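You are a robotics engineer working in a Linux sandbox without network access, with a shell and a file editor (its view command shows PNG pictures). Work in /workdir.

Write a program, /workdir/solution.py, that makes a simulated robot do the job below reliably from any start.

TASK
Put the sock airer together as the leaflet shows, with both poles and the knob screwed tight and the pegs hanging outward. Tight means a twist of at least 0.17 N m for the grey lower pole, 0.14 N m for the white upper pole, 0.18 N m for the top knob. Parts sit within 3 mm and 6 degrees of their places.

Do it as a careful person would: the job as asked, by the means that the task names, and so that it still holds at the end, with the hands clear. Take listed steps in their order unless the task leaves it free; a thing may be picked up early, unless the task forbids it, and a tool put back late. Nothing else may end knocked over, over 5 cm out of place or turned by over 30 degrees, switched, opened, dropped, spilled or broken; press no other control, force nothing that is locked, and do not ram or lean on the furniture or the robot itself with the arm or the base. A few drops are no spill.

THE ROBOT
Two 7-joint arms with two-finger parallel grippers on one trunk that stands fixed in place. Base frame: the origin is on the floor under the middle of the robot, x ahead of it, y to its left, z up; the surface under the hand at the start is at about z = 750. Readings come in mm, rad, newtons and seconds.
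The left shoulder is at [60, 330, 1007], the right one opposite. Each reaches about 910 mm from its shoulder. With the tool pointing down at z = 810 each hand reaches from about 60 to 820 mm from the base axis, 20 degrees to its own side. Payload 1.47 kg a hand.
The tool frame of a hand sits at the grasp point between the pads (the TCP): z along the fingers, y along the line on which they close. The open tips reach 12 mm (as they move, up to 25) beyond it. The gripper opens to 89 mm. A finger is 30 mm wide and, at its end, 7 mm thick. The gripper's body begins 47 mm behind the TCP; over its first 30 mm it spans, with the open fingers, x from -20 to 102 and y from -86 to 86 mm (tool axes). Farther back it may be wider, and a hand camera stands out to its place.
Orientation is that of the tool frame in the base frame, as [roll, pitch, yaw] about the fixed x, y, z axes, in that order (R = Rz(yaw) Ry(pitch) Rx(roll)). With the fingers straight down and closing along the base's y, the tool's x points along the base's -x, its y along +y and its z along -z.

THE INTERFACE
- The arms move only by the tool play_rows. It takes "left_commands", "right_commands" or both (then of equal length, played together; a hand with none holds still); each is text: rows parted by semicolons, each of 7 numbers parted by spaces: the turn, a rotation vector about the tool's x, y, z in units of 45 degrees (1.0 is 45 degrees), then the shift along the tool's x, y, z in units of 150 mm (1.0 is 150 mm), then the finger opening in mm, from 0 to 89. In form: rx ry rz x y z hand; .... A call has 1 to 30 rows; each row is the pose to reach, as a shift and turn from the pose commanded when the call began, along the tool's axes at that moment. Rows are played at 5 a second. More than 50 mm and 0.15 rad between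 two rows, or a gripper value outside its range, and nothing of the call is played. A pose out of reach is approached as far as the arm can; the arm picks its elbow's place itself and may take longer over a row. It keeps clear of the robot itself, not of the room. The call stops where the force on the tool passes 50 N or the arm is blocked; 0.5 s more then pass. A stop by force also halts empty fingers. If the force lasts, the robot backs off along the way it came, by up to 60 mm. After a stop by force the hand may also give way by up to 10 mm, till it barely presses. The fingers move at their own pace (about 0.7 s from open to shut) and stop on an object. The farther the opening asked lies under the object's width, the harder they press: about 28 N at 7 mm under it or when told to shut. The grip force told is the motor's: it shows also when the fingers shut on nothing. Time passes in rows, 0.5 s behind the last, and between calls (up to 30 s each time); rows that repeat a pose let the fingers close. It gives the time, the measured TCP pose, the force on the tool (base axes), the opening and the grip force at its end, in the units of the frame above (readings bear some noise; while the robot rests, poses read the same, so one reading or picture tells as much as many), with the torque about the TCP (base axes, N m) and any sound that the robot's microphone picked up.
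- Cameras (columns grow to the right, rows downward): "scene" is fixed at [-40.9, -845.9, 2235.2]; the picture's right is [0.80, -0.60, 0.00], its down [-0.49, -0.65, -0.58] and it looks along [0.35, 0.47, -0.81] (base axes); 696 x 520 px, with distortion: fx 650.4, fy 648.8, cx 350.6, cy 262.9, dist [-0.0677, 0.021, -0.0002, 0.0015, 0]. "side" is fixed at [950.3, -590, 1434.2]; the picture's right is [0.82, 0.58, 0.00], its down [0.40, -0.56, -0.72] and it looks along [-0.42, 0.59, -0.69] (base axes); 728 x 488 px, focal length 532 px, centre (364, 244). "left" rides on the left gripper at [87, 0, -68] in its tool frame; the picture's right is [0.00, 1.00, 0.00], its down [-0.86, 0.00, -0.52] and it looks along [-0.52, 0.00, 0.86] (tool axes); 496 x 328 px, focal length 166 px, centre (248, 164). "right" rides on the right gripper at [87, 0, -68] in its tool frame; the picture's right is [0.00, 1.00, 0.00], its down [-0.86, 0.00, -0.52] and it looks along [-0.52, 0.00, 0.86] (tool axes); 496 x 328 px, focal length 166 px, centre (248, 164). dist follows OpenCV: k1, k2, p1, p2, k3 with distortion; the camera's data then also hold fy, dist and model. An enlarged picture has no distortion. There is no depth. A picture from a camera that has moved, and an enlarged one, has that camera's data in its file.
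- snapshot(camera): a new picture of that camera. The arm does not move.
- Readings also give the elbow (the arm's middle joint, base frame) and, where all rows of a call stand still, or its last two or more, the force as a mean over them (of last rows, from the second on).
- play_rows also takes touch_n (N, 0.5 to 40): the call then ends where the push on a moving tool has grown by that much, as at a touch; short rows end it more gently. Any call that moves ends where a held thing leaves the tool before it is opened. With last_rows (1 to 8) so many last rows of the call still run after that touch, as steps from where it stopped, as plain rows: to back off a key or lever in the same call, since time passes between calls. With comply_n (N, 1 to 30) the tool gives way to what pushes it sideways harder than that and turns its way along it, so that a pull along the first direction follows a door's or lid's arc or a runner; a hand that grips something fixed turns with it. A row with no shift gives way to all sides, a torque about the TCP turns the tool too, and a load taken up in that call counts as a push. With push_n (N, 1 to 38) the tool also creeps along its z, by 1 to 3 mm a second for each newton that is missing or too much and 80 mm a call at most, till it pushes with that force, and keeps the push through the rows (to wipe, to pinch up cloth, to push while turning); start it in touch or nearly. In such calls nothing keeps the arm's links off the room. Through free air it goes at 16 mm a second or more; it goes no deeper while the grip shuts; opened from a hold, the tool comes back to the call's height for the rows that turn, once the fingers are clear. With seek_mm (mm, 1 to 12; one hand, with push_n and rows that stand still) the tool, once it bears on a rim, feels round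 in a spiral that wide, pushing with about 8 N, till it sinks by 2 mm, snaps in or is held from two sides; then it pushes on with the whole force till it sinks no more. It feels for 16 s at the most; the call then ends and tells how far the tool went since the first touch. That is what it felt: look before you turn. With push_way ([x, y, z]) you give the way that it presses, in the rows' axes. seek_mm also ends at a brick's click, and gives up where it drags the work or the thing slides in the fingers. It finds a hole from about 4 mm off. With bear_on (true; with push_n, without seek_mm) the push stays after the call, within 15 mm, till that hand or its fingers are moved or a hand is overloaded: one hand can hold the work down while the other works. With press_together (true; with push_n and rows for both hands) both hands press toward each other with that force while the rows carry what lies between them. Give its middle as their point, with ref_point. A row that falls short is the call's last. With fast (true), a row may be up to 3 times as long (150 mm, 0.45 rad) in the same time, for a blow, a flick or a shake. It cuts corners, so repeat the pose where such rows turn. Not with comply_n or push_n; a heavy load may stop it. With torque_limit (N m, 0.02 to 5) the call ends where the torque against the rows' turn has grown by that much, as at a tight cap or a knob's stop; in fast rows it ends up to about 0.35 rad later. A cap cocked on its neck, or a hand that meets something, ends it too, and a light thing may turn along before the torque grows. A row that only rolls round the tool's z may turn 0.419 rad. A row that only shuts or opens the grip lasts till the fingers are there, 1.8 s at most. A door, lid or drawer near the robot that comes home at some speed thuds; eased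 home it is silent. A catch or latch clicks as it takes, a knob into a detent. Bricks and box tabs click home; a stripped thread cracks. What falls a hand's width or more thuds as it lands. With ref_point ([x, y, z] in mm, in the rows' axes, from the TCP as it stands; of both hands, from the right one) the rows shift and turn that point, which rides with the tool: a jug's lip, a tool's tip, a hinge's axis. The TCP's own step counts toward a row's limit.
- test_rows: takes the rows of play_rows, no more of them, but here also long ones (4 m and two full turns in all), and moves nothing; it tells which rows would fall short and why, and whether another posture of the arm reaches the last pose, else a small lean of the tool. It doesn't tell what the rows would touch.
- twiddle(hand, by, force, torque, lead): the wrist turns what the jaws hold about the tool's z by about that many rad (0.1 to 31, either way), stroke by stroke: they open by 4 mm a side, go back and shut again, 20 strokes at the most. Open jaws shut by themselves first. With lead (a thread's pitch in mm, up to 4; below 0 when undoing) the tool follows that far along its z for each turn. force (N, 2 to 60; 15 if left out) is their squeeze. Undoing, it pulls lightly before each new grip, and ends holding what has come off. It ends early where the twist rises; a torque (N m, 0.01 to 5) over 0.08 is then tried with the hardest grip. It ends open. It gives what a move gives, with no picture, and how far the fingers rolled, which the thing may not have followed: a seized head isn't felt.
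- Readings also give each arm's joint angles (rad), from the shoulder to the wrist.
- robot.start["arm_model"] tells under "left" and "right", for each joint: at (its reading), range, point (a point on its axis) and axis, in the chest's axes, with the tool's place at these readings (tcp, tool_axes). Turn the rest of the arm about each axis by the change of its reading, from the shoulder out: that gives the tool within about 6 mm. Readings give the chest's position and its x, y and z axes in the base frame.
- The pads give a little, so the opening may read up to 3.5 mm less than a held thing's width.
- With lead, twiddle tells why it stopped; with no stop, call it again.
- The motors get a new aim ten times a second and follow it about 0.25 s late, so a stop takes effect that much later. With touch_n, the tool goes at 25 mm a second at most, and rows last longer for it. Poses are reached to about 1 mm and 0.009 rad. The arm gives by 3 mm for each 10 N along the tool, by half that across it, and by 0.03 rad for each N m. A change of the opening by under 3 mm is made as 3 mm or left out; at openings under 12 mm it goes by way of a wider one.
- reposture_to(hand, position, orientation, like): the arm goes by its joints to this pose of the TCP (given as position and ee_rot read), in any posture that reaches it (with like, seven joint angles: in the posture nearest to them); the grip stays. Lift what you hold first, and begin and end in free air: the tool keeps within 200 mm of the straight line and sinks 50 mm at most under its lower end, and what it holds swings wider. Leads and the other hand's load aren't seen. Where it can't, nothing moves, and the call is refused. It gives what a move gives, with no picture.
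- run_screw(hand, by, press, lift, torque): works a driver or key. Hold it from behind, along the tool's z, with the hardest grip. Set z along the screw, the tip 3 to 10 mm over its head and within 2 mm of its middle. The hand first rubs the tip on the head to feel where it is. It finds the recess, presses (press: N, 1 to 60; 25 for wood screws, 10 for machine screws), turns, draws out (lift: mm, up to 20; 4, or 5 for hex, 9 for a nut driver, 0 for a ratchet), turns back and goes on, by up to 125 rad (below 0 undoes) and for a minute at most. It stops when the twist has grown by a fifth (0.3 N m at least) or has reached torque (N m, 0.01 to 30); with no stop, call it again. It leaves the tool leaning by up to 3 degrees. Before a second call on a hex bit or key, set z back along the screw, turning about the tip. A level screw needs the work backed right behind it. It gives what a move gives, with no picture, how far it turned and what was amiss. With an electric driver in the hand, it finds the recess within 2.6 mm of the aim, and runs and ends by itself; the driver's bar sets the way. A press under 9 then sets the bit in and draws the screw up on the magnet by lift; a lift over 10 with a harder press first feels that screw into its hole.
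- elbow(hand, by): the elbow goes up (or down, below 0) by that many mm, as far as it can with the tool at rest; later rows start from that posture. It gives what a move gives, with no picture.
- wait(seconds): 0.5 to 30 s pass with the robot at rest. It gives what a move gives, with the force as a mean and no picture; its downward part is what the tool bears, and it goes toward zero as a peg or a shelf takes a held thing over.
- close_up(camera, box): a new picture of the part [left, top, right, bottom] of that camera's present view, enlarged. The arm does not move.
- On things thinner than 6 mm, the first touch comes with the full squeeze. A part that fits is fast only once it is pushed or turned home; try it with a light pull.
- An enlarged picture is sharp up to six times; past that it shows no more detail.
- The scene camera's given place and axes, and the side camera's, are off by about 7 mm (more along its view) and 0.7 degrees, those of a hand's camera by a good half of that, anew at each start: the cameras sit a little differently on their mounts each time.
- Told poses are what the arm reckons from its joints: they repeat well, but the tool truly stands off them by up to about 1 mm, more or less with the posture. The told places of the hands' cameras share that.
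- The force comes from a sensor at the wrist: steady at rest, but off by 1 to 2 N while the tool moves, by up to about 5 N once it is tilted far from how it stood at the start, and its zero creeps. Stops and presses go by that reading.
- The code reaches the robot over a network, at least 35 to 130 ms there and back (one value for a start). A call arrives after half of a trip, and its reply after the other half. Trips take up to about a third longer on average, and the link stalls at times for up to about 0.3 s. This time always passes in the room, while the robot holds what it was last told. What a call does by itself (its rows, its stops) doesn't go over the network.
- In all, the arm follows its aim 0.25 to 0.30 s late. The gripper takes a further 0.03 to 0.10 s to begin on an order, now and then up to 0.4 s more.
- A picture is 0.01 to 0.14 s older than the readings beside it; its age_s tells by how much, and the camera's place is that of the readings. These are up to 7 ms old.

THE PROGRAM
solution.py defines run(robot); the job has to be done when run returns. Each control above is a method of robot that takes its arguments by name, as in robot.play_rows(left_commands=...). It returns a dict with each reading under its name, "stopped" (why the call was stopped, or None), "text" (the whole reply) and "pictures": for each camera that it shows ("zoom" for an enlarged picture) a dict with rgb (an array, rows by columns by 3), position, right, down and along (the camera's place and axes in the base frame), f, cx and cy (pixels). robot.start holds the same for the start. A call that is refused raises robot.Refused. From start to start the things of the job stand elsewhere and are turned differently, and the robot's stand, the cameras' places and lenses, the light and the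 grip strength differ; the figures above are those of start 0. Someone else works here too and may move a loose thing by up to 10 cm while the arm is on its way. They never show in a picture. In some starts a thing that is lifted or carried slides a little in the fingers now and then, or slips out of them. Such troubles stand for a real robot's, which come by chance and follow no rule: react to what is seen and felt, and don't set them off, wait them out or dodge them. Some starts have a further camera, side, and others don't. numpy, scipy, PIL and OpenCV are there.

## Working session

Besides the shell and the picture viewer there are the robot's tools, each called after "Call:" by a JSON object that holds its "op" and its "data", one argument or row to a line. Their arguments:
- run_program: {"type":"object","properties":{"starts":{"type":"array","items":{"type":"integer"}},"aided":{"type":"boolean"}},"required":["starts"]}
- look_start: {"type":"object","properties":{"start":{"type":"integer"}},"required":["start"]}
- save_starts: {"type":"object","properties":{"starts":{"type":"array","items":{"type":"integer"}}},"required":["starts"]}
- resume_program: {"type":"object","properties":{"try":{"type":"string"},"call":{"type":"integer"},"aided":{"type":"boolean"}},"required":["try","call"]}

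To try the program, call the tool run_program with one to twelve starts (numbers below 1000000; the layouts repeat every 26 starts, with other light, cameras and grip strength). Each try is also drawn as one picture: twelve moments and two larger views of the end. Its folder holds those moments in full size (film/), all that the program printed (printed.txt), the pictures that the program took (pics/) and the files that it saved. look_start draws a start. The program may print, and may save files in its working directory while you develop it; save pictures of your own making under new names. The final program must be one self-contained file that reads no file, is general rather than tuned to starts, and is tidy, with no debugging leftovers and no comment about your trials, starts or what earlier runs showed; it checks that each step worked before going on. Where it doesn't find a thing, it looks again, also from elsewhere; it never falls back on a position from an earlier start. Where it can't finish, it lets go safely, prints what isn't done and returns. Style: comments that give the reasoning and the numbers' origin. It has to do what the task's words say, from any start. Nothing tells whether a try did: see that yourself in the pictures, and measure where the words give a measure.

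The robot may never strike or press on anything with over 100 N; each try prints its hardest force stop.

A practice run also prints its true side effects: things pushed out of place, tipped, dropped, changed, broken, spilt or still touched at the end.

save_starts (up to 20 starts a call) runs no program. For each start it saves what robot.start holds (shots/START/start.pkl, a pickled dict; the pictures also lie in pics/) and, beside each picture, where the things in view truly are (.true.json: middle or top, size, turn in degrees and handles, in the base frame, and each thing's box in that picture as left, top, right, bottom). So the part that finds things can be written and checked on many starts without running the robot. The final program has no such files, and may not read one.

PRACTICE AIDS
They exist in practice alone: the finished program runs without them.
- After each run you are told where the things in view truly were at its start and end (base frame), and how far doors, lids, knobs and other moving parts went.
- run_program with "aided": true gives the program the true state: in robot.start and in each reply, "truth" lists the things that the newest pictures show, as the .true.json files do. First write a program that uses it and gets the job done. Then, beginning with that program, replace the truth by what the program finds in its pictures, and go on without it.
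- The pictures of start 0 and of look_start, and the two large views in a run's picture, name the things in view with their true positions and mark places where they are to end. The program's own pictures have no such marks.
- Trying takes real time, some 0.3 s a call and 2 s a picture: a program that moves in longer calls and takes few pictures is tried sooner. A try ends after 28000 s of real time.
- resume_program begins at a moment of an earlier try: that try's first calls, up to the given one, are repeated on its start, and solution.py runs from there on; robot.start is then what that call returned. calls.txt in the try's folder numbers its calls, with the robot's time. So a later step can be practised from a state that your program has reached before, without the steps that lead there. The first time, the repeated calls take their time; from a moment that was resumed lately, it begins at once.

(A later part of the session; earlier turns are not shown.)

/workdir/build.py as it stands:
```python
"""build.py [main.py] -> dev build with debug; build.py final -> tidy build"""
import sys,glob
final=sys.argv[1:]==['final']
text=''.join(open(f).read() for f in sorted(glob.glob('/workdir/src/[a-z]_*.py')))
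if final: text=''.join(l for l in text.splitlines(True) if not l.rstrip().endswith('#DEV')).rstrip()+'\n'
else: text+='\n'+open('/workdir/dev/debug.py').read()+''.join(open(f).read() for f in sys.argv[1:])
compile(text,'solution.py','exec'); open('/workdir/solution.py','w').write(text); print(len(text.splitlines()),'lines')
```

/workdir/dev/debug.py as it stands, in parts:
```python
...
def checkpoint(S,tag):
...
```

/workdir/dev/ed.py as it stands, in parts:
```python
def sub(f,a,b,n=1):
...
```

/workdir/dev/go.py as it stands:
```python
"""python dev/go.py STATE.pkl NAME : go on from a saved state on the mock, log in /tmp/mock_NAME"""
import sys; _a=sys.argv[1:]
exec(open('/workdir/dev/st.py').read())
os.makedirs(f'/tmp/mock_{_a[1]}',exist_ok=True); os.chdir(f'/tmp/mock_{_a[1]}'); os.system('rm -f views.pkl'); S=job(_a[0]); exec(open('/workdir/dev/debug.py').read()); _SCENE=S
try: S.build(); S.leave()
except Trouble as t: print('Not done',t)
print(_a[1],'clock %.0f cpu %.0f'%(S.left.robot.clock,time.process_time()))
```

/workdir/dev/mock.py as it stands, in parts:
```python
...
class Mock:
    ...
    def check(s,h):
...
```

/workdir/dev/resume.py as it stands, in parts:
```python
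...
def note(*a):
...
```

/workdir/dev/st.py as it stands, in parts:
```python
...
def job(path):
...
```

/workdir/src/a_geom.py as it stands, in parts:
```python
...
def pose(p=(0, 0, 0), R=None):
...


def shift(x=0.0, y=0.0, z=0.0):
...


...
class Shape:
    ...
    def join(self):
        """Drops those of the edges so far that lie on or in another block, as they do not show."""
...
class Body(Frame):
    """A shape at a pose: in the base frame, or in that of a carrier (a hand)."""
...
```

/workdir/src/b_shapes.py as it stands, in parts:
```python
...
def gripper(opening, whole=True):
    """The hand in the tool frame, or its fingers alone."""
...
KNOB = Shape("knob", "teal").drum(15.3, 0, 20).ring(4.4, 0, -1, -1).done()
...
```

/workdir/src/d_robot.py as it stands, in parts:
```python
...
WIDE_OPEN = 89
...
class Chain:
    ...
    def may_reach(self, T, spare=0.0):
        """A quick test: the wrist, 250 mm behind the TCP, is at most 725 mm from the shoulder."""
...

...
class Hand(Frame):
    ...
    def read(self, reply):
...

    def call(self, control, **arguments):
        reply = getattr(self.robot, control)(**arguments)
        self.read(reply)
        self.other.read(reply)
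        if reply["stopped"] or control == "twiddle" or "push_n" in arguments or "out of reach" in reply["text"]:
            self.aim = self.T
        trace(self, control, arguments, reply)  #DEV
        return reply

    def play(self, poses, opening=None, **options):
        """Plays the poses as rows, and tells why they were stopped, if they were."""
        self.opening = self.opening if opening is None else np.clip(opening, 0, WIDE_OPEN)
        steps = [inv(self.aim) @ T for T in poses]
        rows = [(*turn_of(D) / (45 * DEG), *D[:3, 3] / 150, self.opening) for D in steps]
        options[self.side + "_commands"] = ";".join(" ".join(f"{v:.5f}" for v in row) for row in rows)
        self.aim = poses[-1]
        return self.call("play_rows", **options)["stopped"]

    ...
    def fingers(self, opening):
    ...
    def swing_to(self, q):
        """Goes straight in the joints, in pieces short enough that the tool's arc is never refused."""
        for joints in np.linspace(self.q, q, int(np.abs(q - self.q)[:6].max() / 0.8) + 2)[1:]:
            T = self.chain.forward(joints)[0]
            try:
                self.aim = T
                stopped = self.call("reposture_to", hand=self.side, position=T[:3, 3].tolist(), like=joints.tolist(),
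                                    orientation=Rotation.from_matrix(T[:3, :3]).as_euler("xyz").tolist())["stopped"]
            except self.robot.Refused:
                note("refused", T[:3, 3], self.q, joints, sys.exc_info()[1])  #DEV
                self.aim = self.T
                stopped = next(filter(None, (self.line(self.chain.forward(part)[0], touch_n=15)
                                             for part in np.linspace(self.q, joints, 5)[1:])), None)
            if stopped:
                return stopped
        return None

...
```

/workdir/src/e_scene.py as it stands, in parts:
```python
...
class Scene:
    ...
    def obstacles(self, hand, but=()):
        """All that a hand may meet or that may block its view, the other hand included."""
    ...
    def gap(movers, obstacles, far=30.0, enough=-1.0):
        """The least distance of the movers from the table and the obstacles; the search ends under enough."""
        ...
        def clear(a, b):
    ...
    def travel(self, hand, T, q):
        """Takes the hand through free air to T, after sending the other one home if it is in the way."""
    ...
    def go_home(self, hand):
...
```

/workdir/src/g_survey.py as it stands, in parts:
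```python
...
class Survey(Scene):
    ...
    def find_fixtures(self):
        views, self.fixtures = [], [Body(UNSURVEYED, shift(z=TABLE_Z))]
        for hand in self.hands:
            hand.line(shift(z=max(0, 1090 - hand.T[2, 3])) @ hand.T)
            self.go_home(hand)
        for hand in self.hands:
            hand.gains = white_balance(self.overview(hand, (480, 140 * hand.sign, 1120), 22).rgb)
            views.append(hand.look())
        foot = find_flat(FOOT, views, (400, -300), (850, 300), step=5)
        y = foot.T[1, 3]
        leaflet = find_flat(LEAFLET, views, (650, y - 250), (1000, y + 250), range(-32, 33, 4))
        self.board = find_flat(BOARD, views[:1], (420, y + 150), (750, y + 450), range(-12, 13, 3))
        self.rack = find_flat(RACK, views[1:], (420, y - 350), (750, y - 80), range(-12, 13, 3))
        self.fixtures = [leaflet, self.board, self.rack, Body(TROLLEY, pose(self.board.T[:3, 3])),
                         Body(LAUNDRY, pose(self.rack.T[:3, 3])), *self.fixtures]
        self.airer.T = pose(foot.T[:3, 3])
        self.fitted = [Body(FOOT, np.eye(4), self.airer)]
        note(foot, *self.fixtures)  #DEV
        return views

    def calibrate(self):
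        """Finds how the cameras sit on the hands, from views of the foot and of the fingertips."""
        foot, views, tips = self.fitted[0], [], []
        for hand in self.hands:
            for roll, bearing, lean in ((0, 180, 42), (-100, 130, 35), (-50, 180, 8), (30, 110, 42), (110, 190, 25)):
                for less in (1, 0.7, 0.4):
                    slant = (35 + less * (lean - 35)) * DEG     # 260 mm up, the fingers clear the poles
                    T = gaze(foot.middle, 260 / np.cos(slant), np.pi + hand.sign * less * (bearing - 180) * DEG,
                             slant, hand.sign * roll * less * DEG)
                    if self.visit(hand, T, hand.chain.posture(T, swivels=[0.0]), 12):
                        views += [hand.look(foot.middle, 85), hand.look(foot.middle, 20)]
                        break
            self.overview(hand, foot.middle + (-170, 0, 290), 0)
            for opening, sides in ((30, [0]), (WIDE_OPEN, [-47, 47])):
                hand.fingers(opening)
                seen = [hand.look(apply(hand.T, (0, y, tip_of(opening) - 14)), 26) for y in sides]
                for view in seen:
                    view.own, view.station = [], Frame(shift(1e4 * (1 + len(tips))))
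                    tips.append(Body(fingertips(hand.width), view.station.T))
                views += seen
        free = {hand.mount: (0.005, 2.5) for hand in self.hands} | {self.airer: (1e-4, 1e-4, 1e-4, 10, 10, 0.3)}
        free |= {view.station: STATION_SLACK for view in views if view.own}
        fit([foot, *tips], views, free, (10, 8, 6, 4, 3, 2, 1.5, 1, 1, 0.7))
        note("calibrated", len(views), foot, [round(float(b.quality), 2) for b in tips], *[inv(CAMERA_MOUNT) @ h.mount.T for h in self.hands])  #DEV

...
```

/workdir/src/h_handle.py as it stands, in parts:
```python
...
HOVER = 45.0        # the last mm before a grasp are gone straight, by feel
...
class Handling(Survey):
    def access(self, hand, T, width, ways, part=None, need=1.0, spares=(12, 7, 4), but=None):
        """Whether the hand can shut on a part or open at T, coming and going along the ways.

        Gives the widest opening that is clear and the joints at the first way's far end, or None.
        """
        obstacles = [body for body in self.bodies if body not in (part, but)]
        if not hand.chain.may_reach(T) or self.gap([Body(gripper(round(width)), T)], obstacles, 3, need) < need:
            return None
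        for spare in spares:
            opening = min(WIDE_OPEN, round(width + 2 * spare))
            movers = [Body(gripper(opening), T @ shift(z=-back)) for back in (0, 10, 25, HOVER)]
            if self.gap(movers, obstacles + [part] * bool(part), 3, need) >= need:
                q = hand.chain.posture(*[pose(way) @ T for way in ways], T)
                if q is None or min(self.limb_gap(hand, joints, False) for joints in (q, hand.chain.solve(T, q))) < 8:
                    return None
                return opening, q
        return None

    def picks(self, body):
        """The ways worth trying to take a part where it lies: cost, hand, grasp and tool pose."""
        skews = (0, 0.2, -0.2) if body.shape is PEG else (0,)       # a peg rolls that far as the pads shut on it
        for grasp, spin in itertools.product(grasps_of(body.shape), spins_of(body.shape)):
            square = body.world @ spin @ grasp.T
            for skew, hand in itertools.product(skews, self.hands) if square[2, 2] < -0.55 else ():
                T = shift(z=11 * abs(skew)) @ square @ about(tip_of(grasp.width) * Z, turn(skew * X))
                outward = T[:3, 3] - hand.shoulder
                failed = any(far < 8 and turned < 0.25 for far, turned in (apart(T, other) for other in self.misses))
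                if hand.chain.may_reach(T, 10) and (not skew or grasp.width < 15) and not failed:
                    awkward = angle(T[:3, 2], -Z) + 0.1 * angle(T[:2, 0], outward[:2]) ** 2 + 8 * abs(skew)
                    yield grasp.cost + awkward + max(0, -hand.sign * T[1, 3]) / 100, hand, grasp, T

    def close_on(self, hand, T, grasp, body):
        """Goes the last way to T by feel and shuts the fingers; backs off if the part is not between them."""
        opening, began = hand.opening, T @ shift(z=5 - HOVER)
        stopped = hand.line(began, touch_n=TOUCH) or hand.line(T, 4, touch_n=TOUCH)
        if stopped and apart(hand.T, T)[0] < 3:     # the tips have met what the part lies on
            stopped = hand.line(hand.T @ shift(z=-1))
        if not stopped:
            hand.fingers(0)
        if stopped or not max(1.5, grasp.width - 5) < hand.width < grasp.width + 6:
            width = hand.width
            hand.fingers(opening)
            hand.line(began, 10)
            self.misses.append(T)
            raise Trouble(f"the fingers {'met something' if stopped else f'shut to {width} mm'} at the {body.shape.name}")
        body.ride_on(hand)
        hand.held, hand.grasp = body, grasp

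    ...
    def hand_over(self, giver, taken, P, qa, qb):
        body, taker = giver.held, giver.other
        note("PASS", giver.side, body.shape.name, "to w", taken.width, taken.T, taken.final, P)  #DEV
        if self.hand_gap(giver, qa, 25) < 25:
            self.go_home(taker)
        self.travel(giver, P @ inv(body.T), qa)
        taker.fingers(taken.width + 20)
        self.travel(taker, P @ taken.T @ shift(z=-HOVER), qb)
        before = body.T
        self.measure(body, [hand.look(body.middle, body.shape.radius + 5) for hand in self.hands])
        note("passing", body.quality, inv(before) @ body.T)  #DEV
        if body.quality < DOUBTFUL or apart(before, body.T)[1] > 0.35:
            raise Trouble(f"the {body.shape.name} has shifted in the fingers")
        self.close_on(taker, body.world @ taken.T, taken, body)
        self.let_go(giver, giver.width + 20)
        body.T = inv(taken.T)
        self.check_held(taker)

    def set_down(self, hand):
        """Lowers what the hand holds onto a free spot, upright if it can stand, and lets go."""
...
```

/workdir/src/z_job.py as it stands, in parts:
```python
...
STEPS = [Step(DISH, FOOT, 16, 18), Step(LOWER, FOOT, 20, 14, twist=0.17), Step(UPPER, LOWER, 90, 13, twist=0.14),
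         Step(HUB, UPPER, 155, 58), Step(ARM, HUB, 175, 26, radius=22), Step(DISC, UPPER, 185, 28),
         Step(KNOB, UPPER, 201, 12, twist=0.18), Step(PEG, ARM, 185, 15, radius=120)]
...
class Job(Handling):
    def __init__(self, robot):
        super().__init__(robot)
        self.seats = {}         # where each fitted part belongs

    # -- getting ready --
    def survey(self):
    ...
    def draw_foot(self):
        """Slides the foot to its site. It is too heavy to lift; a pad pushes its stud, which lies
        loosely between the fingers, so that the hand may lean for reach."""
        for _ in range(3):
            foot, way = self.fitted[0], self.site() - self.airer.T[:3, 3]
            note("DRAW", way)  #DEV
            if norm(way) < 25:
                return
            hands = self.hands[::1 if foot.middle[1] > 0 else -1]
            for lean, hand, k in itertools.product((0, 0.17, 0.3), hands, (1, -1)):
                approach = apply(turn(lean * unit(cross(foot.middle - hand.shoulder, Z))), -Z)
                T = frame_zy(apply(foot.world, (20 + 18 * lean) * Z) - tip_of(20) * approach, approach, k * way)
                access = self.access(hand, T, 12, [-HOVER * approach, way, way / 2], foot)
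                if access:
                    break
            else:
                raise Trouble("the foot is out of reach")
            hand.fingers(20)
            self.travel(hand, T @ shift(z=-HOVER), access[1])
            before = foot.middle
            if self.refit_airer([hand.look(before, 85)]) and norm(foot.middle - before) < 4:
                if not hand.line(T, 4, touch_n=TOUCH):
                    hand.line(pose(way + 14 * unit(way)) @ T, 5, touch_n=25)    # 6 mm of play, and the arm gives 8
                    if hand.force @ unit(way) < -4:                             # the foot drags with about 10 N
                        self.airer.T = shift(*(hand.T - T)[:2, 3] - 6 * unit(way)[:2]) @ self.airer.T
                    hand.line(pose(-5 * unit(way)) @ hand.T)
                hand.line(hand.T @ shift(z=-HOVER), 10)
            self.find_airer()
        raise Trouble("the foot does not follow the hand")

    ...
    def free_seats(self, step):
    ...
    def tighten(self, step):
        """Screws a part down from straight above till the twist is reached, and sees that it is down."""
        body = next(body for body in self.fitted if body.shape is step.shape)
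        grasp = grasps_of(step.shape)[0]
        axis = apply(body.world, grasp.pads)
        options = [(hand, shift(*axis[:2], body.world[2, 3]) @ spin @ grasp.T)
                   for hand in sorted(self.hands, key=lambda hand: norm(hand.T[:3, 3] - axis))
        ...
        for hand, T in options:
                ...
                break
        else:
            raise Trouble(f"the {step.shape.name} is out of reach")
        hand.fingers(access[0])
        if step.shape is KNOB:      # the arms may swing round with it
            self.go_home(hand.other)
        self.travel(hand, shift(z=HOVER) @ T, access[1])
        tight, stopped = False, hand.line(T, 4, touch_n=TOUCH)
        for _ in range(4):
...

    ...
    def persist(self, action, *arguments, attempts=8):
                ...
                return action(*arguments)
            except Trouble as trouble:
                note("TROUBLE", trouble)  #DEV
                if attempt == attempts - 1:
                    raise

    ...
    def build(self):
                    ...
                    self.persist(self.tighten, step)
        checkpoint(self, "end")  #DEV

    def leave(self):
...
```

```bash
cd /workdir && cat src/b_shapes.py; cat dev/resume.py; cat dev/debug.py | head -80
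```

```text
# ----------------------------------------------------------------------------------------
# The things. Their sizes were measured on enlarged pictures; a part's z is up as it is fitted.
# ----------------------------------------------------------------------------------------
TABLE_Z = 750.0
TABLE_CORNER = np.array([-200, -240])           # its front right one, from the rack
BOARD_THICK = 8.0
ACROSS = pose(R=np.column_stack([Y, Z, X]))     # for outlines drawn in y and z
SIXTHS = [turn(Z * k * 60 * DEG) for k in range(6)]


def with_stud(shape, z0, z1):
    """An M8 stud with a chamfered end."""
    shape.prism(circle(8)[:, :2] * 4.1, z0, z1 - 1, edges=False).ring(2.95, z1, 1)
    shape.tubes.append((4.09, z0 + 1, z1 - 2))
    return shape.done()


def make_foot():
    s = Shape("foot", "dark", 3).prism(circle(24)[:, :2] * 74, 0, 13.5, edges=False)
    s.prism(circle(12)[:, :2] * 55, 13, 16, edges=False)
    return with_stud(s.ring(74.85, 0, -1, 1, 2.9).ring(74.85, 13.6, 1, 1, 1.8), 16, 34)


def make_dish():
    s = Shape("dish", "blue", 3).prism(circle(24)[:, :2] * 56, 0, 3, edges=False)
    for k in range(18):
        s.prism([(54, 0), (55.5, 0), (59.8, 18), (58, 18)], -10, 10, turn(Z * k * 20 * DEG) @ ACROSS, edges=False)
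    return s.ring(56.3, 0, -1).ring(61.1, 18, 1).ring(58, 18, 1, -1).ring(4.4, 4, 1, -1).done()


def make_hub():
    s = Shape("hub", "teal").prism(circle(24)[:, :2] * 40, 0, 28, edges=False).ring(40, 0, -1).ring(4.4, 28, 1, -1)
    s.tubes.append((40, 0, 16))
    a = np.linspace(9, 51, 12) * DEG
    for T in SIXTHS:
        out, side, way = T[:3, 0], T[:3, 1], apply(T, np.column_stack([np.cos(a), np.sin(a), 0 * a]))
        s.edge(way * 40 + 28 * Z, cross(Z, way), Z, way).line(*apply(T, [(12.1, -4, 28), (12.1, 4, 28)]), Z, out)
        for k in (-1, 1):
            s.line(*apply(T, [(13, 4.3 * k, 28), (39, 4.3 * k, 28)]), Z, -k * side)
    return s.done()


def make_arm():
    """x runs outward from the hook's middle; z is 0 on the bar's underside."""
    s = Shape("arm", "white").box(-2.9, 103.9, -4, 4, 0, 9.8, rounding=0.6)
    return s.box(-2.9, 3, -4, 4, -18, 0, rounding=0.6).box(95.1, 100.9, -2.9, 2.9, 9.8, 24.8, rounding=0.6).join()


def make_peg():
    """The origin is in the square socket's lower mouth; the clip is on the +x side."""
    s = Shape("peg", "orange", 1.5).box(-6.5, 6.5, -6.5, 6.5, 0, 15.9, rounding=0.6)
    s.box(6.5, 13, -3.8, 3.8, 5.5, 11.9, rounding=0.6)
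    jaw = [(2.7, -41.3), (4.2, -39.3), (4.95, -15)]
    s.prism(jaw + [(-y, z) for y, z in jaw[::-1]], 12, 21.9, ACROSS, 0.4)
    for k in (1, -1):
        s.prism([(0.3 * k, -15), (4.95 * k, -15), (8.4 * k, 17.85), (5.85 * k, 17.85)][::k], 12, 21.9, ACROSS, 0.4)
    s.join()
    for (z, up), (u, v) in itertools.product(((0, -Z), (15.9, Z)), ((X, Y), (Y, X), (-X, Y), (-Y, X))):
        s.line(3.55 * u - 3 * v + z * Z, 3.55 * u + 3 * v + z * Z, up, -u)
    return s.done()


def make_rack():
    """The origin is under the middle of the six arms, which lie 50 mm apart and point along -y."""
    s = Shape("rack", "wood", 4).box(-160, 160, -184, 66, 0, 8).box(-145, 145, -125, -113, 8, 54.5)
    s.box(-145, 145, 28.5, 38.5, 8, 28).box(-145, 145, -29, -19, 8, 28)
    for x in range(-125, 126, 50):
        s.box(x - 3, x + 3, -122, -116, 54.5, 69, edges=False)
        for k in (-1, 1):
            s.box(x + 5 * k, x + 11 * k, 28.5, 38.5, 28, 34, edges=False)
    return s.join()


def tip_of(opening):
    """How far the fingertips reach beyond the TCP: they swing on 55 mm links, 12 mm open, 25 at most."""
    return np.sqrt(55.0 ** 2 - (opening / 2 - 9) ** 2) - 29.9


@functools.cache
def gripper(opening, whole=True):
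    """The hand in the tool frame, or its fingers alone."""
    s, y, z = Shape("hand", "dark", 2.5), opening / 2, tip_of(opening)
    for k in (1, -1):
        s.box(-16, 16, k * y, k * (y + 6.5), z - 38, z, edges=False)
        s.box(-10, 10, k * (y + 6), k * (y + 13), z - 38, z - 7, edges=False)
        links = [(y + 2, z - 37), (13, -72), (46, -90), (y + 50 - opening ** 2 / 900, z - 61 - opening / 5.5),
                 (y + 19, z - 39)]
        s.prism([(k * a, b) for a, b in links][::k], -15, 15, ACROSS, edges=False)
    if not whole:
        return s.done()
    sideways = pose(R=np.column_stack([X, Z, -Y]))
    s.prism([(24, -47), (-24, -47), (-39, -150), (39, -150)], -51, 51, sideways, edges=False)
    s.prism([(90, -50), (70, -62), (30, -115), (36, -130), (98, -90), (110, -72)], -16, 16, sideways, edges=False)
    return s.box(-60, -30, -19, 19, -140, -83, edges=False).done()


def fingertips(opening):
    """The straight parts of the fingertips' outline, as the hand's own camera sees them."""
    s, y, z = Shape("fingertips", "dark", 1.5), opening / 2 + 0.12, tip_of(opening)
    for k in (1, -1):
        s.box(-10, 10, k * (y + 1), k * (y + 3), z - 30, z - 8, edges=False)
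        s.line((-11, k * y, z - 1.25), (11, k * y, z - 1.25), Z, -k * Y)
        s.line((-14.6, k * y, z - 30), (-14.6, k * y, z - 5), -X, -k * Y)
        s.line((16, k * (y + 5.94), z - 13), (16, k * (y + 5.94), z - 5), X, k * Y)
        s.edge([(14.9, k * (y + a), z - 1.15) for a in np.linspace(2.7, 5.1, 6)], Y, X, Z)
    return s.done()


FOOT, DISH, HUB, ARM, PEG, RACK = make_foot(), make_dish(), make_hub(), make_arm(), make_peg(), make_rack()
LOWER = with_stud(Shape("grey pole", "dark").drum(12.05, 0, 70, 0.7), 70, 83)
UPPER = with_stud(Shape("white pole", "white").drum(10.9, 0, 64, 0.7), 64, 122)
DISC = Shape("lock disc", "white").drum(34, 0, 4).drum(14, 4, 16).join().ring(4.4, 16, 1, -1).done()
KNOB = Shape("knob", "teal").drum(15.3, 0, 20).ring(4.4, 0, -1, -1).done()
BOARD = Shape("board", "wood", 5).box(-160, 160, -125, 125, 0, BOARD_THICK).done()
LEAFLET = Shape("leaflet", "white", 6).box(2, 299, -210, 210, -1, 1, T=turn(-60 * DEG * Y)).done()     # A3, on a stand
# Room to keep out of: the trolley behind the board and the laundry behind the rack, from their middles.
TROLLEY = Shape("trolley", step=20).box(150, 600, 130, 520, 0, 800, edges=False).done()
UNSURVEYED = Shape("parts not yet found", step=20).box(330, 900, -600, 600, 0, 130, edges=False).done()
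LAUNDRY = (Shape("laundry", step=20).box(230, 600, -700, -170, 0, 30, edges=False)
           .box(90, 600, -700, -270, 0, 30, edges=False).box(240, 600, -700, -290, 0, 110, edges=False).done())


_assemble=Job.assemble
def _resume(self):
    robot=self.left.robot
    if robot.start['clock']<5: return _assemble(self)
    path=restore(self,robot)
    if 'survey' in path: self.persist(self.draw_foot)
    if path.endswith('t.pkl'): self.persist(self.tighten,[s for s in STEPS if s.shape is self.fitted[-1].shape][0])
    self.build()
Job.assemble=_resume
_TRUTH={}
class _Proxy:
    def __init__(s,r): s._r=r
    def __getattr__(s,k):
        f=getattr(s._r,k)
        if k not in('snapshot','close_up'): return f
        def g(**kw):
            r=f(**kw); _TRUTH['now']=r.get('truth') or []; return r
        return g
_note=note
def note(*a):
    if a[0] in ('INSPECT','found','PICK') and _TRUTH.get('now'):
        b=[x for x in a if isinstance(x,Body)][0]; T=[t for t in _TRUTH['now'] if b.shape.name in t['name']]
        if T: t=min(T,key=lambda t:norm(t['centre']-b.middle)); a=(*a,'| true',(t['centre']-b.middle).round(1),t['yaw'],t['tilt'])
    _note(*a)
_run=run
def run(robot):
    try: _run(_Proxy(robot))
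    except BaseException:
        import traceback; note('CRASH',traceback.format_exc()); raise
    finally: note('END')
import sys, time, pickle, os
np.set_printoptions(precision=2, suppress=True, linewidth=200)
_LOG = open('log.txt', 'w', buffering=1); _T0 = time.time(); _CLOCK = [0, 0]; _KEPT = []
def _fmt(a):
    if isinstance(a, (float, np.floating)): return '%.2f' % a
    if isinstance(a, np.ndarray) and a.shape == (4, 4): return 'T(%s %s)' % (a[:3, 3], (turn_of(a) / DEG).round(1))
    if isinstance(a, Body): return '<%s %s tilt%.1f yaw%.1f q%.2f>' % (a.shape.name, a.world[:3, 3].round(1), angle(a.world[:3, 2], Z) / DEG, heading(a.world) / DEG, a.quality)
    return str(a)
def note(*a): print('[%d %.0f %.0f p%d]' % (_CLOCK[1], _CLOCK[0], time.process_time(), len(_KEPT)), *map(_fmt, a), file=_LOG)
def trace(hand, control, arguments, reply):
    _CLOCK[0] = reply['clock']; _CLOCK[1] += 1
    text = [l for l in reply['text'].split('\n') if l.strip() and not l.startswith(('left_', 'right_', 'chest', 'clock', 'truth', 'hardest', 'stops so')) and 'joints allow' not in l]
    text = [l.split('; the commanded')[0] for l in text]
    opts = {k: v for k, v in arguments.items() if k not in ('hand', 'position', 'orientation', 'like', 'left_commands', 'right_commands')}
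    note('   .', hand.side[0], control[:4], opts or '', hand.T[:3, 3], 'e', (hand.T - hand.aim)[:3, 3].round(1), 'F', hand.force, 'M', hand.torque, 'w', hand.width, reply[hand.side + '_grip_force'], 'q', hand.q.round(1), *text)
def keep(hand, picture, view):
    _CLOCK[1] += 1; view.number = len(_KEPT)
    _KEPT.append(1)
    S = globals().get('_SCENE')
    state = [(b.shape.name, b.world, b.quality) for b in (S.bodies + [h.held for h in S.hands if h.held])] if S else []
    with open('views.pkl', 'ab') as f:
        pickle.dump(dict(side=hand.side, jpg=cv2.imencode('.jpg', picture['rgb'], [cv2.IMWRITE_JPEG_QUALITY, 97, cv2.IMWRITE_JPEG_SAMPLING_FACTOR, cv2.IMWRITE_JPEG_SAMPLING_FACTOR_444])[1], pic={k: v for k, v in picture.items() if k != 'rgb'}, station=view.station.T, sid=id(view.station),
                         mount=hand.mount.T, gains=hand.gains, w=hand.width, other=(hand.other.T, hand.other.width), state=state, call=_CLOCK[1]), f)
SH={s.name:s for s in (FOOT,DISH,HUB,ARM,PEG,RACK,LOWER,UPPER,DISC,KNOB,BOARD,LEAFLET,TROLLEY,LAUNDRY)}
def checkpoint(S,tag):
    B=lambda L:[(b.shape.name,b.T,b.quality) for b in L]
    pickle.dump(dict(fix=B(S.fixtures),loose=B(S.loose),fitted=B(S.fitted),seats=[S.seats[b] for b in S.fitted],airer=S.airer.T,hands=[(h.mount.T,h.gains,h.opening) for h in S.hands],call=_CLOCK[1],clock=_CLOCK[0],at=[h.T for h in S.hands]),open(f'state_{tag}.pkl','wb')); note('=== SAVED',tag)
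def restore(S,robot):
    import glob
    for path in sorted(glob.glob('/workdir/runs/*/state_*.pkl'))[::-1]:
        d=pickle.load(open(path,'rb'))
        if 'at' in d and all(apart(h.T,T)[0]<1.5 for h,T in zip(S.hands,d['at'])) and abs(d['clock']-robot.start['clock'])<40: break
    else: raise Exception('no state')
    set_state(S,d); note('RESTORED',path); return path
def set_state(S,d):
    def B(L,c=None):
        out=[Body(SH[n],T,c) for n,T,q in L]
        for b,l in zip(out,L): b.quality=l[2]
        return out
    S.fixtures,S.loose,S.fitted,S.airer.T=B(d['fix']),B(d['loose']),B(d['fitted'],S.airer),d['airer']; _CLOCK[1]=d['call']; S.board,S.rack=S.fixtures[1:3]
    for b,T in zip(S.fitted,d['seats']): S.seats[b]=min([np.eye(4)]+[s for st in STEPS if st.shape is b.shape for s in st.seats],key=lambda s:apart(s,T)[0])
    for h,(m,g,o) in zip(S.hands,d['hands']): h.mount.T,h.gains,h.opening=m,g,o
```

```bash
cd /workdir && cat dev/ed.py && cat > /tmp/e1.py <<'EOF'
exec(open('/workdir/dev/ed.py').read())
sub('d','''    def call(self, control, **arguments):
        reply = getattr(self.robot, control)(**arguments)
        self.read(reply)
        self.other.read(reply)
        if reply["stopped"] or control == "twiddle" or "push_n" in arguments or "out of reach" in reply["text"]:
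            self.aim = self.T
''','''    def call(self, control, aim=None, **arguments):
        reply = getattr(self.robot, control)(**arguments)
        self.read(reply)
        self.other.read(reply)
        short = aim is None or reply["stopped"] or "push_n" in arguments or "out of reach" in reply["text"]
        self.aim = self.T if short else aim
''')
sub('d','''        self.aim = poses[-1]
        return self.call("play_rows", **options)["stopped"]''','''        return self.call("play_rows", poses[-1], **options)["stopped"]''')
sub('d','''                self.aim = T
                stopped = self.call("reposture_to", hand''','''                stopped = self.call("reposture_to", T, hand''')
sub('d','''                self.aim = self.T
                stopped = next(''','''                stopped = next(''')
sub('z','''            except Trouble as trouble:
                note("TROUBLE", trouble)  #DEV
''','''            except self.mishaps:
                note("TROUBLE", sys.exc_info()[1])  #DEV
''')
sub('z','''        self.seats = {}         # where each fitted part belongs
''','''        self.seats = {}         # where each fitted part belongs
        self.mishaps = Trouble, robot.Refused
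''')
sub('z','''        checkpoint(self, "end")  #DEV
''','''        # A push of 2 N on an arm's end may have undone a thread. The knob's twist passes through all three.
        checkpoint(self, "last")  #DEV
        self.persist(self.tighten, next(step for step in STEPS if step.shape is KNOB))
        checkpoint(self, "end")  #DEV
''')
sub('z','''        for hand in self.hands:
            if hand.held:
                self.set_down(hand)
        for hand in self.hands:
            self.go_home(hand)
''','''        """Sets down what the hands still hold, and takes them clear."""
        for hand in sorted(self.hands, key=lambda hand: not hand.held):
            with contextlib.suppress(*self.mishaps):
                if hand.held:
                    self.set_down(hand)
                self.go_home(hand)
''')
sub('z','''    except Trouble as trouble:
        print("Not done:", trouble)
    job.leave()''','''    except job.mishaps as mishap:
        left = [f"{len(job.free_seats(step))} x {step.shape.name}" for step in STEPS if job.free_seats(step)]
        print(f"Not done: {mishap}. Still to fit: {', '.join(left) or 'nothing'}. The threads have not had their last check.")
    finally:
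        job.leave()''')
EOF
python /tmp/e1.py && python build.py dev/resume.py && (timeout 500 python dev/go.py /tmp/s0_peg6.pkl a > /tmp/a.out 2>&1; tail -5 /tmp/a.out; ./ev a | tail -12 | cut -c1-200; ./lg a 100 122 | cut -c1-220)
```

```text
def sub(f,a,b,n=1):
    f='/workdir/'+f if '/' in f else __import__('glob').glob(f'/workdir/src/{f}_*.py')[0]
    s=open(f).read(); assert a in s,(f,a); open(f,'w').write(s.replace(a,b,n))
def func(f,name,new):
    """replace the def/class `name` by new text"""
    import re,glob
    f=glob.glob(f'/workdir/src/{f}_*.py')[0]; s=open(f).read()
    m=re.search(r'^( *)(def|class) %s\b.*\n((\1 +.*\n)|\n(?=\n*\1 +\S))*'%name,s,re.M); assert m,name
    open(f,'w').write(s[:m.start()]+new.lstrip('\n')+s[m.end():])
2096 lines
MOCK HIT 119 left arm -3.2
MOCK HIT 120 left arm -3.3
MOCK HIT 241 right peg -9.0
MOCK HIT 250 right knob -3.4
a clock 390 cpu 42
[220 320 38 p48] hover 0.84 [0.16 0.21 0.03] -0.18
[226 328 39 p49] held 0.85 T([0. 0.12 0.16] [0. -0.1 -0.1])
[226 328 39 p49] FIT right peg [-60. 103.92 185.] T([448.67 164.28 909.9] [145.7 -10.2 97.4])
[232 338 41 p50] airer True T([454.37 25.19 750.03] [-0. 0. -37.9]) 1 [0.71, 0.64, 0.88, 0.83, 0.85, 0.92, 0.95, 0.0, 0.0, 0.0, 0.0, 0.78, 0.0]
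[232 338 41 p50] lined up 1 0.87 T([0.02 0.34 0.32] [0. -0.1 -0.1]) base 0.91 T([0.22 -0. 0.13] [0. -0.8 0.2]) 750.18
[235 344 41 p50] proud [-0.05 -0.03 -0.84] [0. 0. 0.]
[240 348 42 p52] airer True T([454.23 25.12 750.12] [-0. 0. -37.6]) 1 [0.94, 0.81, 0.89, 0.92, 0.82, 0.87, 0.9, 0.0, 0.91, 0.0, 0.0, 0.0, 0.0]
[240 348 42 p52] INSPECT <peg [470.2 144.6 935.6] tilt0.7 yaw82.1 q0.93> T([0.4 -0.41 -0.99] [0.2 0.1 -0.6]) z 185.5
[240 348 42 p52] === SAVED last
[253 386 42 p53] airer True T([454.25 25.24 749.94] [-0. 0. -38.1]) 1 [0.69, 0.58, 0.0, 0.0, 0.92, 0.88, 0.71, 0.78, 0.88, 0.6, 0.93, 0.81]
[253 386 42 p53] INSPECT <knob [454.1 25.3 950.9] tilt0.0 yaw-38.1 q0.92> T([-0.13 -0.07 0.] [0. -0. 0.]) z 201.0
[253 386 42 p53] === SAVED endsed: can't read /workdir/runs/a/log.txt: No such file or directory
```

```bash
cd /workdir && cat lg ev; grep HIT /tmp/a.out | head -30; cat dev/mock.py | head -120
```

```text
#!/bin/bash
# lg RUN FROM TO : log lines between patterns, compact
sed -n "/$2/,/$3/p" /workdir/runs/$1/log.txt | sed -E "s/ q \[[^]]*\]//; s/(left|right) joints allow a turn about the tool's z of: \[[^]]*\]//; s/ +/ /g; s/\[ /[/g; s/ \]/]/g; s/^\[([0-9]+) [0-9]+ [0-9]+ (p[0-9]+)\]/\1 \2/" | cut -c1-${W:-220}
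#!/bin/bash
# ev RUN [FROM] [TO]: the log without the calls
f=/workdir/runs/$1/log.txt; [ -f $f ] || f=/tmp/mock_$1/log.txt
sed -n "/${2:-.}/,/${3:-zzzz}/p" $f | grep -v '   \. [lr] ' | sed -E "s/ +/ /g; s/\[ /[/g; s/ \]/]/g" | cut -c1-${W:-190}
MOCK HIT 110 left arm -3.0
MOCK HIT 119 left arm -3.2
MOCK HIT 120 left arm -3.3
MOCK HIT 241 right peg -9.0
MOCK HIT 250 right knob -3.4
"""Kinematic stand-in for the robot: python dev/mock.py LAYOUT ; runs /workdir/solution.py in /tmp/mock_N"""
exec(open('/workdir/dev/tools.py').read())
import runpy
SH={s.name:s for s in (FOOT,DISH,HUB,ARM,PEG,RACK,LOWER,UPPER,DISC,KNOB,BOARD,LEAFLET,TROLLEY,LAUNDRY)}
def _vis():
    V={}; cyl=lambda s,r,a,b,n=32:s.prism(circle(n)[:,:2]*r,a,b,edges=False)
    V['foot']=cyl(cyl(Shape(''),74.3,0,13.2,48),4.05,13,33.4,16)
    s=cyl(Shape(''),56.5,0,3.5)
    for k in range(36): s.prism([(54,0),(56.4,0),(60.9,18),(57.9,18)],-5.3,5.3,turn(Z*k*10*DEG)@ACROSS,edges=False)
    V['dish']=s; s=cyl(cyl(Shape(''),40,0,18),12.3,18,28)
    for T in SIXTHS:
        a=np.linspace(6.17,53.83,6)*DEG; s.prism([(7.45,4.3)]+list(zip(40*np.cos(a),40*np.sin(a))),18,28,T,edges=False)
    V['hub']=s
    for sh in (LOWER,UPPER,DISC,KNOB):
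        s=Shape('')
        for c,_,_ in sh.blocks: cyl(s,norm(c[0,:2]),c[:,2].min(),c[:,2].max(),24)
        V[sh.name]=s
    return {k:v.done() for k,v in V.items()}
VIS=_vis(); COL=dict(dark=(45,45,48),blue=(40,70,130),teal=(25,100,95),white=(190,190,185),orange=(150,80,25),wood=(110,88,60))
def render(C,f,c,bodies):
    g=np.stack(np.meshgrid(np.arange(496),np.arange(328)),-1); d=(np.dstack([(g-c+.5)/f,np.ones((328,496))])@C[:3,:3].T).astype('float32'); e=C[:3,3]
    depth=np.where(d[...,2]<0,(750-e[2])/np.minimum(d[...,2],-1e-6),1e9).astype('float32'); im=np.full((328,496,3),112,'float32'); L=unit([.3,.45,.85]); Ci=inv(C)
    for b in bodies:
        if not b.shape.tint: continue
        W=b.world
        for corners,N,o in VIS.get(b.shape.name,b.shape).blocks:
            p=apply(Ci@W,corners)
            if p[:,2].max()<5: continue
            if p[:,2].min()>2:
                u=c+f*p[:,:2]/p[:,2:]; a=np.maximum(0,u.min(0)-1).astype(int); z=np.minimum((496,328),u.max(0)+2).astype(int)
                if (z<=a).any(): continue
            else: a,z=(0,0),(496,328)
            sl=np.s_[a[1]:z[1],a[0]:z[0]]; Nw=(N@W[:3,:3].T).astype('float32'); gap=(o-N@apply(inv(W),e)).astype('float32'); rate=np.tensordot(Nw,d[sl],(1,2)); rate[rate==0]=1e-9; at=gap[:,None,None]/rate
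            en=np.where(rate<0,at,0); t=en.max(0); hit=(t<np.where(rate>0,at,1e9).min(0))&(t<depth[sl])&(t>0)
            depth[sl][hit]=t[hit]; im[sl][hit]=(.7+.35*(Nw@L))[en[:,hit].argmax(0)][:,None]*np.array(COL[b.shape.tint])*(.3 if b.shape.name=='hand' else 1)
    return np.clip(cv2.GaussianBlur(im,(0,0),.7),0,255).astype('uint8')
class Refused(Exception): pass
class Mock:
    Refused=Refused
    def __init__(s,start,bodies):
        s.bodies=bodies; s.clock=0; s.base=start; s.H={}; s.n=0; s.stack=[b for b in bodies if b.shape is FOOT]
        for side in('left','right'):
            h=Frame(np.eye(4)); h.chain=Chain(start,side); h.q=np.array(start[side+'_joint angles']); h.T=h.chain.forward(h.q)[0]; h.w=89; h.held=None; h.side=side; s.H[side]=h
        s.start={**start,**s.reply()}
    def reply(s,stopped=None,text=''):
        r=dict(clock=s.clock,stopped=stopped,text=text+(stopped or ''),pictures={}); s.n+=1
        for k,h in s.H.items():
            r|={k+'_position':h.T[:3,3].round(1),k+'_ee_rot':Rotation.from_matrix(h.T[:3,:3]).as_euler('xyz').round(3),k+'_force':getattr(h,'F',[0,0,0]),k+'_wrist_torque':[0,0,0],k+'_grip_width':round(h.w,1),k+'_grip_force':0,k+'_joint angles':h.q}
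        return r
    def check(s,h):
        G=Body(gripper(round(h.w)),h.T); o=s.H['left' if h.side=='right' else 'right']
        for b in s.bodies+[Body(gripper(round(o.w)),o.T)]:
            if b is not h.held and G.gap(b,3)<-2.2: print('MOCK HIT',s.n,h.side,b.shape.name,G.gap(b,3).round(1)); return True
    def seat(s,b):
        F=s.stack[0].world; p=apply(inv(F),b.world[:3,3]); z=SEATS.get(b.shape)
        if z is not None and abs(norm(p[:2])-{ARM:22,PEG:120}.get(b.shape,0))<4 and p[2]>z-5: return p[2]-z,True
        return apply(b.world,b.shape.corners)[:,2].min()-750,False
    def play_rows(s,left_commands=None,right_commands=None,touch_n=None,push_n=None,**kw):
        h=s.H['left' if left_commands else 'right']; rows=np.array([r.split() for r in (left_commands or right_commands).split(';')],float); T0=h.T.copy(); assert len(rows)<=30
        s.clock+=.7; hit=False
        for r in rows:
            T=T0@pose(r[3:6]*150)@turn(r[:3]*45*DEG); d,a=apart(T,h.T); assert d<=50.1 and a<=.15,(d,a); assert 0<=r[6]<=89
            q=h.chain.solve(T,h.q); q=h.chain.posture(T) if q is None and s.n<6 else q; s.clock+=max(.2,d/25 if touch_n else 0)
            if q is None or (np.abs(q)>3.06).any(): print('MOCK REACH',s.n); return s.reply(text='out of reach')
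            down=T[2,3]<h.T[2,3]-.01; h.T,h.q=T,q
            if h.held and h.held.carrier is h and h.held.shape is not FOOT and (touch_n or push_n):
                over,_=s.seat(h.held)
                if over<0 and down or push_n: h.T=shift(z=-over)@h.T; return s.reply(None if push_n else 'touch')
            if h.w==0 and not h.held:
                for b in s.bodies:
                    if b.shape is PEG and Body(gripper(0,False),h.T).gap(b,3)<(2.9 if push_n else 0):
                        if touch_n: return s.reply('touch')
                        if push_n: b.T=shift(*(rows[0][3:6]*150@T0[:3,:3].T)[:2])@b.T
            F=s.stack[0]; p=apply(inv(h.T),apply(F.T,30*Z))
            if len(s.stack)==1 and h.w==20 and abs(p[0])<15 and 6<abs(p[1])<14 and 0<p[2]<25: F.T=shift(*(h.T[:2,1]*(np.sign(p[1])*6-p[1])))@F.T; h.F=10*h.T[:3,1]*np.sign(p[1])
            else: h.F=[0,0,0]
            s.grip(h,r[6]); hit=hit or s.check(h)
        return s.reply()
    def grip(s,h,o):
        other=s.H['left' if h.side=='right' else 'right']
        if h.held and o>h.w+1:
            b=h.held; h.held=None; W=b.world
            if other.held is b: b.carrier=other; b.T=inv(other.T)@W
            else: b.carrier=None; b.T=W
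        if h.held: return
        if o<h.w:
            for b in s.bodies:
                p=apply(inv(h.T)@b.world,dense(b.shape)); t=tip_of(o+7); p=p[(abs(p[:,0])<15)&(abs(p[:,1])<h.w/2+.5)&(p[:,2]<t)&(p[:,2]>t-37)]
                if len(p) and np.ptp(p[:,1])>o:
                    h.w=np.ptp(p[:,1])-.5; h.held=b
                    if b.carrier is None: b.T=shift(y=-(p[:,1].max()+p[:,1].min())/2)@inv(h.T)@b.T; b.carrier=h
                    return
        h.w=o
    def reposture_to(s,hand,position,orientation,like):
        h=s.H[hand]; T=pose(position,Rotation.from_euler('xyz',orientation).as_matrix()); q=h.chain.solve(T,np.array(like)); s.clock+=1+np.abs(q-h.q).max()/.8; h.T,h.q=T,q; s.check(h); return s.reply()
    def wait(s,seconds): s.clock+=seconds; return s.reply()
    def twiddle(s,hand,by,force=15,torque=None,lead=None):
        h=s.H[hand]; s.grip(h,0) if not h.held else 0; s.clock+=20
        if h.held: h.T=shift(z=-s.seat(h.held)[0])@h.T
        s.grip(h,h.w+8); return s.reply(text=TWIDDLE_TEXT)
    def close_up(s,camera,box):
        h=s.H.get(camera,s.H['left']); C=h.T@CAMERA_MOUNT; k=min(496/(box[2]-box[0]),328/(box[3]-box[1])); c=np.array([248,164])+k*(np.array([248,164])-[(box[0]+box[2])/2,(box[1]+box[3])/2]); s.n+=1; s.clock+=.5
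        B=s.bodies+[Body(gripper(round(g.w),g is not h),g.T) for g in s.H.values()]
        return dict(pictures=dict(zoom=dict(rgb=render(C,FOCAL*k,c,B),position=C[:3,3],right=C[:3,0],down=C[:3,1],along=C[:3,2],f=FOCAL*k,cx=c[0],cy=c[1])))
    def snapshot(s,camera): return dict(pictures={camera:s.close_up(camera,[0,0,496,328])['pictures']['zoom']})
@functools.cache
def dense(sh):
    p=lattice(sh.low,sh.high,1. if sh.radius<50 else 2.).reshape(-1,3) if sh.radius<100 else sh.wire
    return np.vstack([p[abs(sh.distance(p)+.7)<.7],sh.wire])
SEATS={DISH:16,LOWER:20,UPPER:90,HUB:155,ARM:175,DISC:185,KNOB:201,PEG:185}; TWIDDLE_TEXT='stopped: the twist at the wrist rose to the torque asked for'
if os.path.exists('/workdir/dev/mock_more.py'): exec(open('/workdir/dev/mock_more.py').read())
if __name__=='__main__':
    n=int(sys.argv[1]); B=[Body(SH[k],T) for k,T in pickle.load(open(f'/workdir/dev/layouts/{n}.pkl','rb'))]
    os.makedirs(f'/tmp/mock_{n}',exist_ok=True); os.chdir(f'/tmp/mock_{n}'); os.system('rm -f views.pkl')
    M=Mock(pickle.load(open('/workdir/shots/0/start.pkl','rb')),B); runpy.run_path('/workdir/solution.py')['run'](M); print('mock',n,'done: clock %.0f calls %d cpu %.0f'%(M.clock,M.n,time.process_time()))
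```

```bash
cd /workdir && sed -i 's#^sed -n "/$2/,/$3/p" /workdir/runs/$1/log.txt#f=/workdir/runs/$1/log.txt; [ -f $f ] || f=/tmp/mock_$1/log.txt\nsed -n "/$2/,/$3/p" $f#' lg && W=170 ./lg a '^.10[0-9] ' '^.12[1-9] ' | head -32; W=170 ./lg a '^.238 ' '^.243 ' | head
```

```text
101 p21 passing 0.92 T([-0.02 0.24 0.11] [0.1 -0.1 -0.1])
102 p21 . l play {'touch_n': 6.0} [483.1 -20.8 1044.4] e [-0. -0. 0.] F [0. 0. 0.] M [0. 0. 0.] w 29.90 0
103 p21 . l play {'touch_n': 6.0} [487.1 -60. 1037.5] e [0. -0. -0.] F [0. 0. 0.] M [0. 0. 0.] w 29.90 0
104 p21 . l play [487.1 -60. 1037.5] e [0. -0. -0.] F [0. 0. 0.] M [0. 0. 0.] w 9.40 0
105 p21 . r play [458.1 -94.2 1069.] e [-0. 0. -0.] F [0. 0. 0.] M [0. 0. 0.] w 35.90 0
106 p21 . r play [458.1 -94.2 1069.] e [0. 0. 0.] F [0. 0. 0.] M [0. 0. 0.] w 47.90 0
107 p21 . r play [453.7 -138.3 1076.7] e [-0. 0. 0.1] F [0. 0. 0.] M [0. 0. 0.] w 47.90 0
108 p22 held 0.88 T([-0. 0.2 0.24] [-0. -0. 0.])
108 p22 FIT left peg [60. 103.92 185.] T([574.19 94.73 908.52] [104.2 -70.4 69.6])
109 p22 . l repo [574.2 94.7 953.5] e [0. -0. -0.] F [0. 0. 0.] M [0. 0. 0.] w 9.40 0
110 p22 . l play {'touch_n': 6.0} [574.2 94.7 932.5] e [0. -0. -0.] F [0. 0. 0.] M [0. 0. 0.] w 9.40 0
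112 p23 . r repo [482.3 -95.4 1038.7] e [-0. -0. -0.] F [0. 0. 0.] M [0. 0. 0.] w 47.90 0
113 p23 . r repo [546.2 -19.8 1096.4] e [0. -0. -0.] F [0. 0. 0.] M [0. 0. 0.] w 47.90 0
114 p23 . r repo [546.2 -19.8 1046.4] e [-0. -0. -0.] F [0. 0. 0.] M [0. 0. 0.] w 47.90 0
116 p24 . r repo [607.6 -0.4 1022.2] e [-0. 0. -0.] F [0. 0. 0.] M [0. 0. 0.] w 47.90 0
117 p24 . r repo [639.8 -17.6 1017.7] e [0. 0. 0.] F [0. 0. 0.] M [0. 0. 0.] w 47.90 0
118 p25 airer True T([454.31 25.32 750.27] [-0. -0. -37.9]) 1 [0.84, 0.74, 0.88, 0.83, 0.91, 0.94, 0.87, 0.94, 0.85, 0.0, 0.0, 0.85, 0.0]
118 p25 lined up 3 0.91 T([0.01 0.16 0.36] [-0.2 0.1 0.2]) base 0.87 T([0.02 0.03 0.16] [0.7 -0.1 -0.]) 750.49
119 p25 . l play {'touch_n': 6.0} [573.9 95.4 927.3] e [0. 0. -0.] F [0. 0. 0.] M [0. 0. 0.] w 9.40 0
120 p25 . l play {'touch_n': 3} [573.9 95.4 921.3] e [0. 0. -0.] F [0. 0. 0.] M [0. 0. 0.] w 9.40 0
121 p25 . l play {'touch_n': 4} [573.9 95.4 909.2] e [0. 0. 0.] F [0. 0. 0.] M [0. 0. 0.] w 9.40 0 touch
238 p50 . r play [406.5 170.1 927.7] e [0.1 0. -0.] F [0. 0. 0.] M [0. 0. 0.] w 23.00 0
240 p52 airer True T([454.23 25.12 750.12] [-0. 0. -37.6]) 1 [0.94, 0.81, 0.89, 0.92, 0.82, 0.87, 0.9, 0.0, 0.91, 0.0, 0.0, 0.0, 0.0]
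240 p52 INSPECT <peg [470.2 144.6 935.6] tilt0.7 yaw82.1 q0.93> T([0.4 -0.41 -0.99] [0.2 0.1 -0.6]) z 185.5
240 p52 === SAVED last
241 p52 . r play [406.5 170.1 927.7] e [0.1 0. -0.] F [0. 0. 0.] M [0. 0. 0.] w 54.00 0
242 p52 . r repo [406.5 170.1 977.7] e [0. 0. 0.] F [0. 0. 0.] M [0. 0. 0.] w 54.00 0
243 p52 . r repo [524.1 -131.7 1025.4] e [0. 0. -0.] F [0. 0. 0.] M [0. 0. 0.] w 54.00 0
```

```bash
cd /workdir && cat > /tmp/e2.py <<'EOF'
exec(open('/workdir/dev/ed.py').read())
sub('h','''        if not hand.chain.may_reach(T) or self.gap([Body(gripper(round(width)), T)], obstacles, 3, need) < need:
            return None
''','''        shut = [Body(gripper(round(width)), pose(share * way) @ T) for way in ways for share in (0.25, 0.5, 1)]
        if not hand.chain.may_reach(T) or self.gap([Body(shut[0].shape, T), *shut], obstacles, 3, need) < need:
            return None
''')
sub('h','''    def picks(self, body):''','''    def reach(self, hand, T, opening, q):
        """Travels to T with that opening, by way of home if the fingers have no room for it where they are."""
        if self.gap([Body(gripper(opening), hand.T)], self.obstacles(hand)) < 5:
            self.go_home(hand)
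        hand.fingers(opening)
        self.travel(hand, T, q)

    def picks(self, body):''')
sub('h','''        hand.fingers(opening)
        self.travel(hand, T @ shift(z=-HOVER), q)
''','''        self.reach(hand, T @ shift(z=-HOVER), opening, q)
''')
sub('h','''                    hand.fingers(0)
                    self.travel(hand, shift(z=3) @ T @ shift(z=-HOVER), access[1])
''','''                    self.reach(hand, shift(z=3) @ T @ shift(z=-HOVER), *access)
''')
sub('h','''        taker.fingers(taken.width + 20)
        self.travel(taker, P @ taken.T @ shift(z=-HOVER), qb)
''','''        self.reach(taker, P @ taken.T @ shift(z=-HOVER), min(WIDE_OPEN, round(taken.width + 20)), qb)
''')
sub('z','''            hand.fingers(20)
            self.travel(hand, T @ shift(z=-HOVER), access[1])
''','''            self.reach(hand, T @ shift(z=-HOVER), 20, access[1])
''')
sub('z','''        hand.fingers(access[0])
        if step.shape is KNOB:      # the arms may swing round with it
            self.go_home(hand.other)
        self.travel(hand, shift(z=HOVER) @ T, access[1])
''','''        if step.shape is KNOB:      # the arms may swing round with it
            self.go_home(hand.other)
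        self.reach(hand, shift(z=HOVER) @ T, *access)
''')
EOF
python /tmp/e2.py && python build.py dev/resume.py && (timeout 500 python dev/go.py /tmp/s0_peg6.pkl a > /tmp/a.out 2>&1 & timeout 560 python dev/mock.py 1 > /tmp/m1.out 2>&1; wait; tail -5 /tmp/a.out; tail /tmp/m1.out; ./ev 1 | grep -c TROUBLE; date)
```

```text
2099 lines
MOCK HIT 304 left knob -4.6
a clock 479 cpu 54
Not done: the airer is not where it was. Still to fit: 1 x dish, 1 x grey pole, 1 x white pole, 1 x hub, 6 x arm, 1 x lock disc, 1 x knob, 6 x peg. The threads have not had their last check.
mock 1 done: clock 365 calls 270 cpu 52
8
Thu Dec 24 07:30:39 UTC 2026
```

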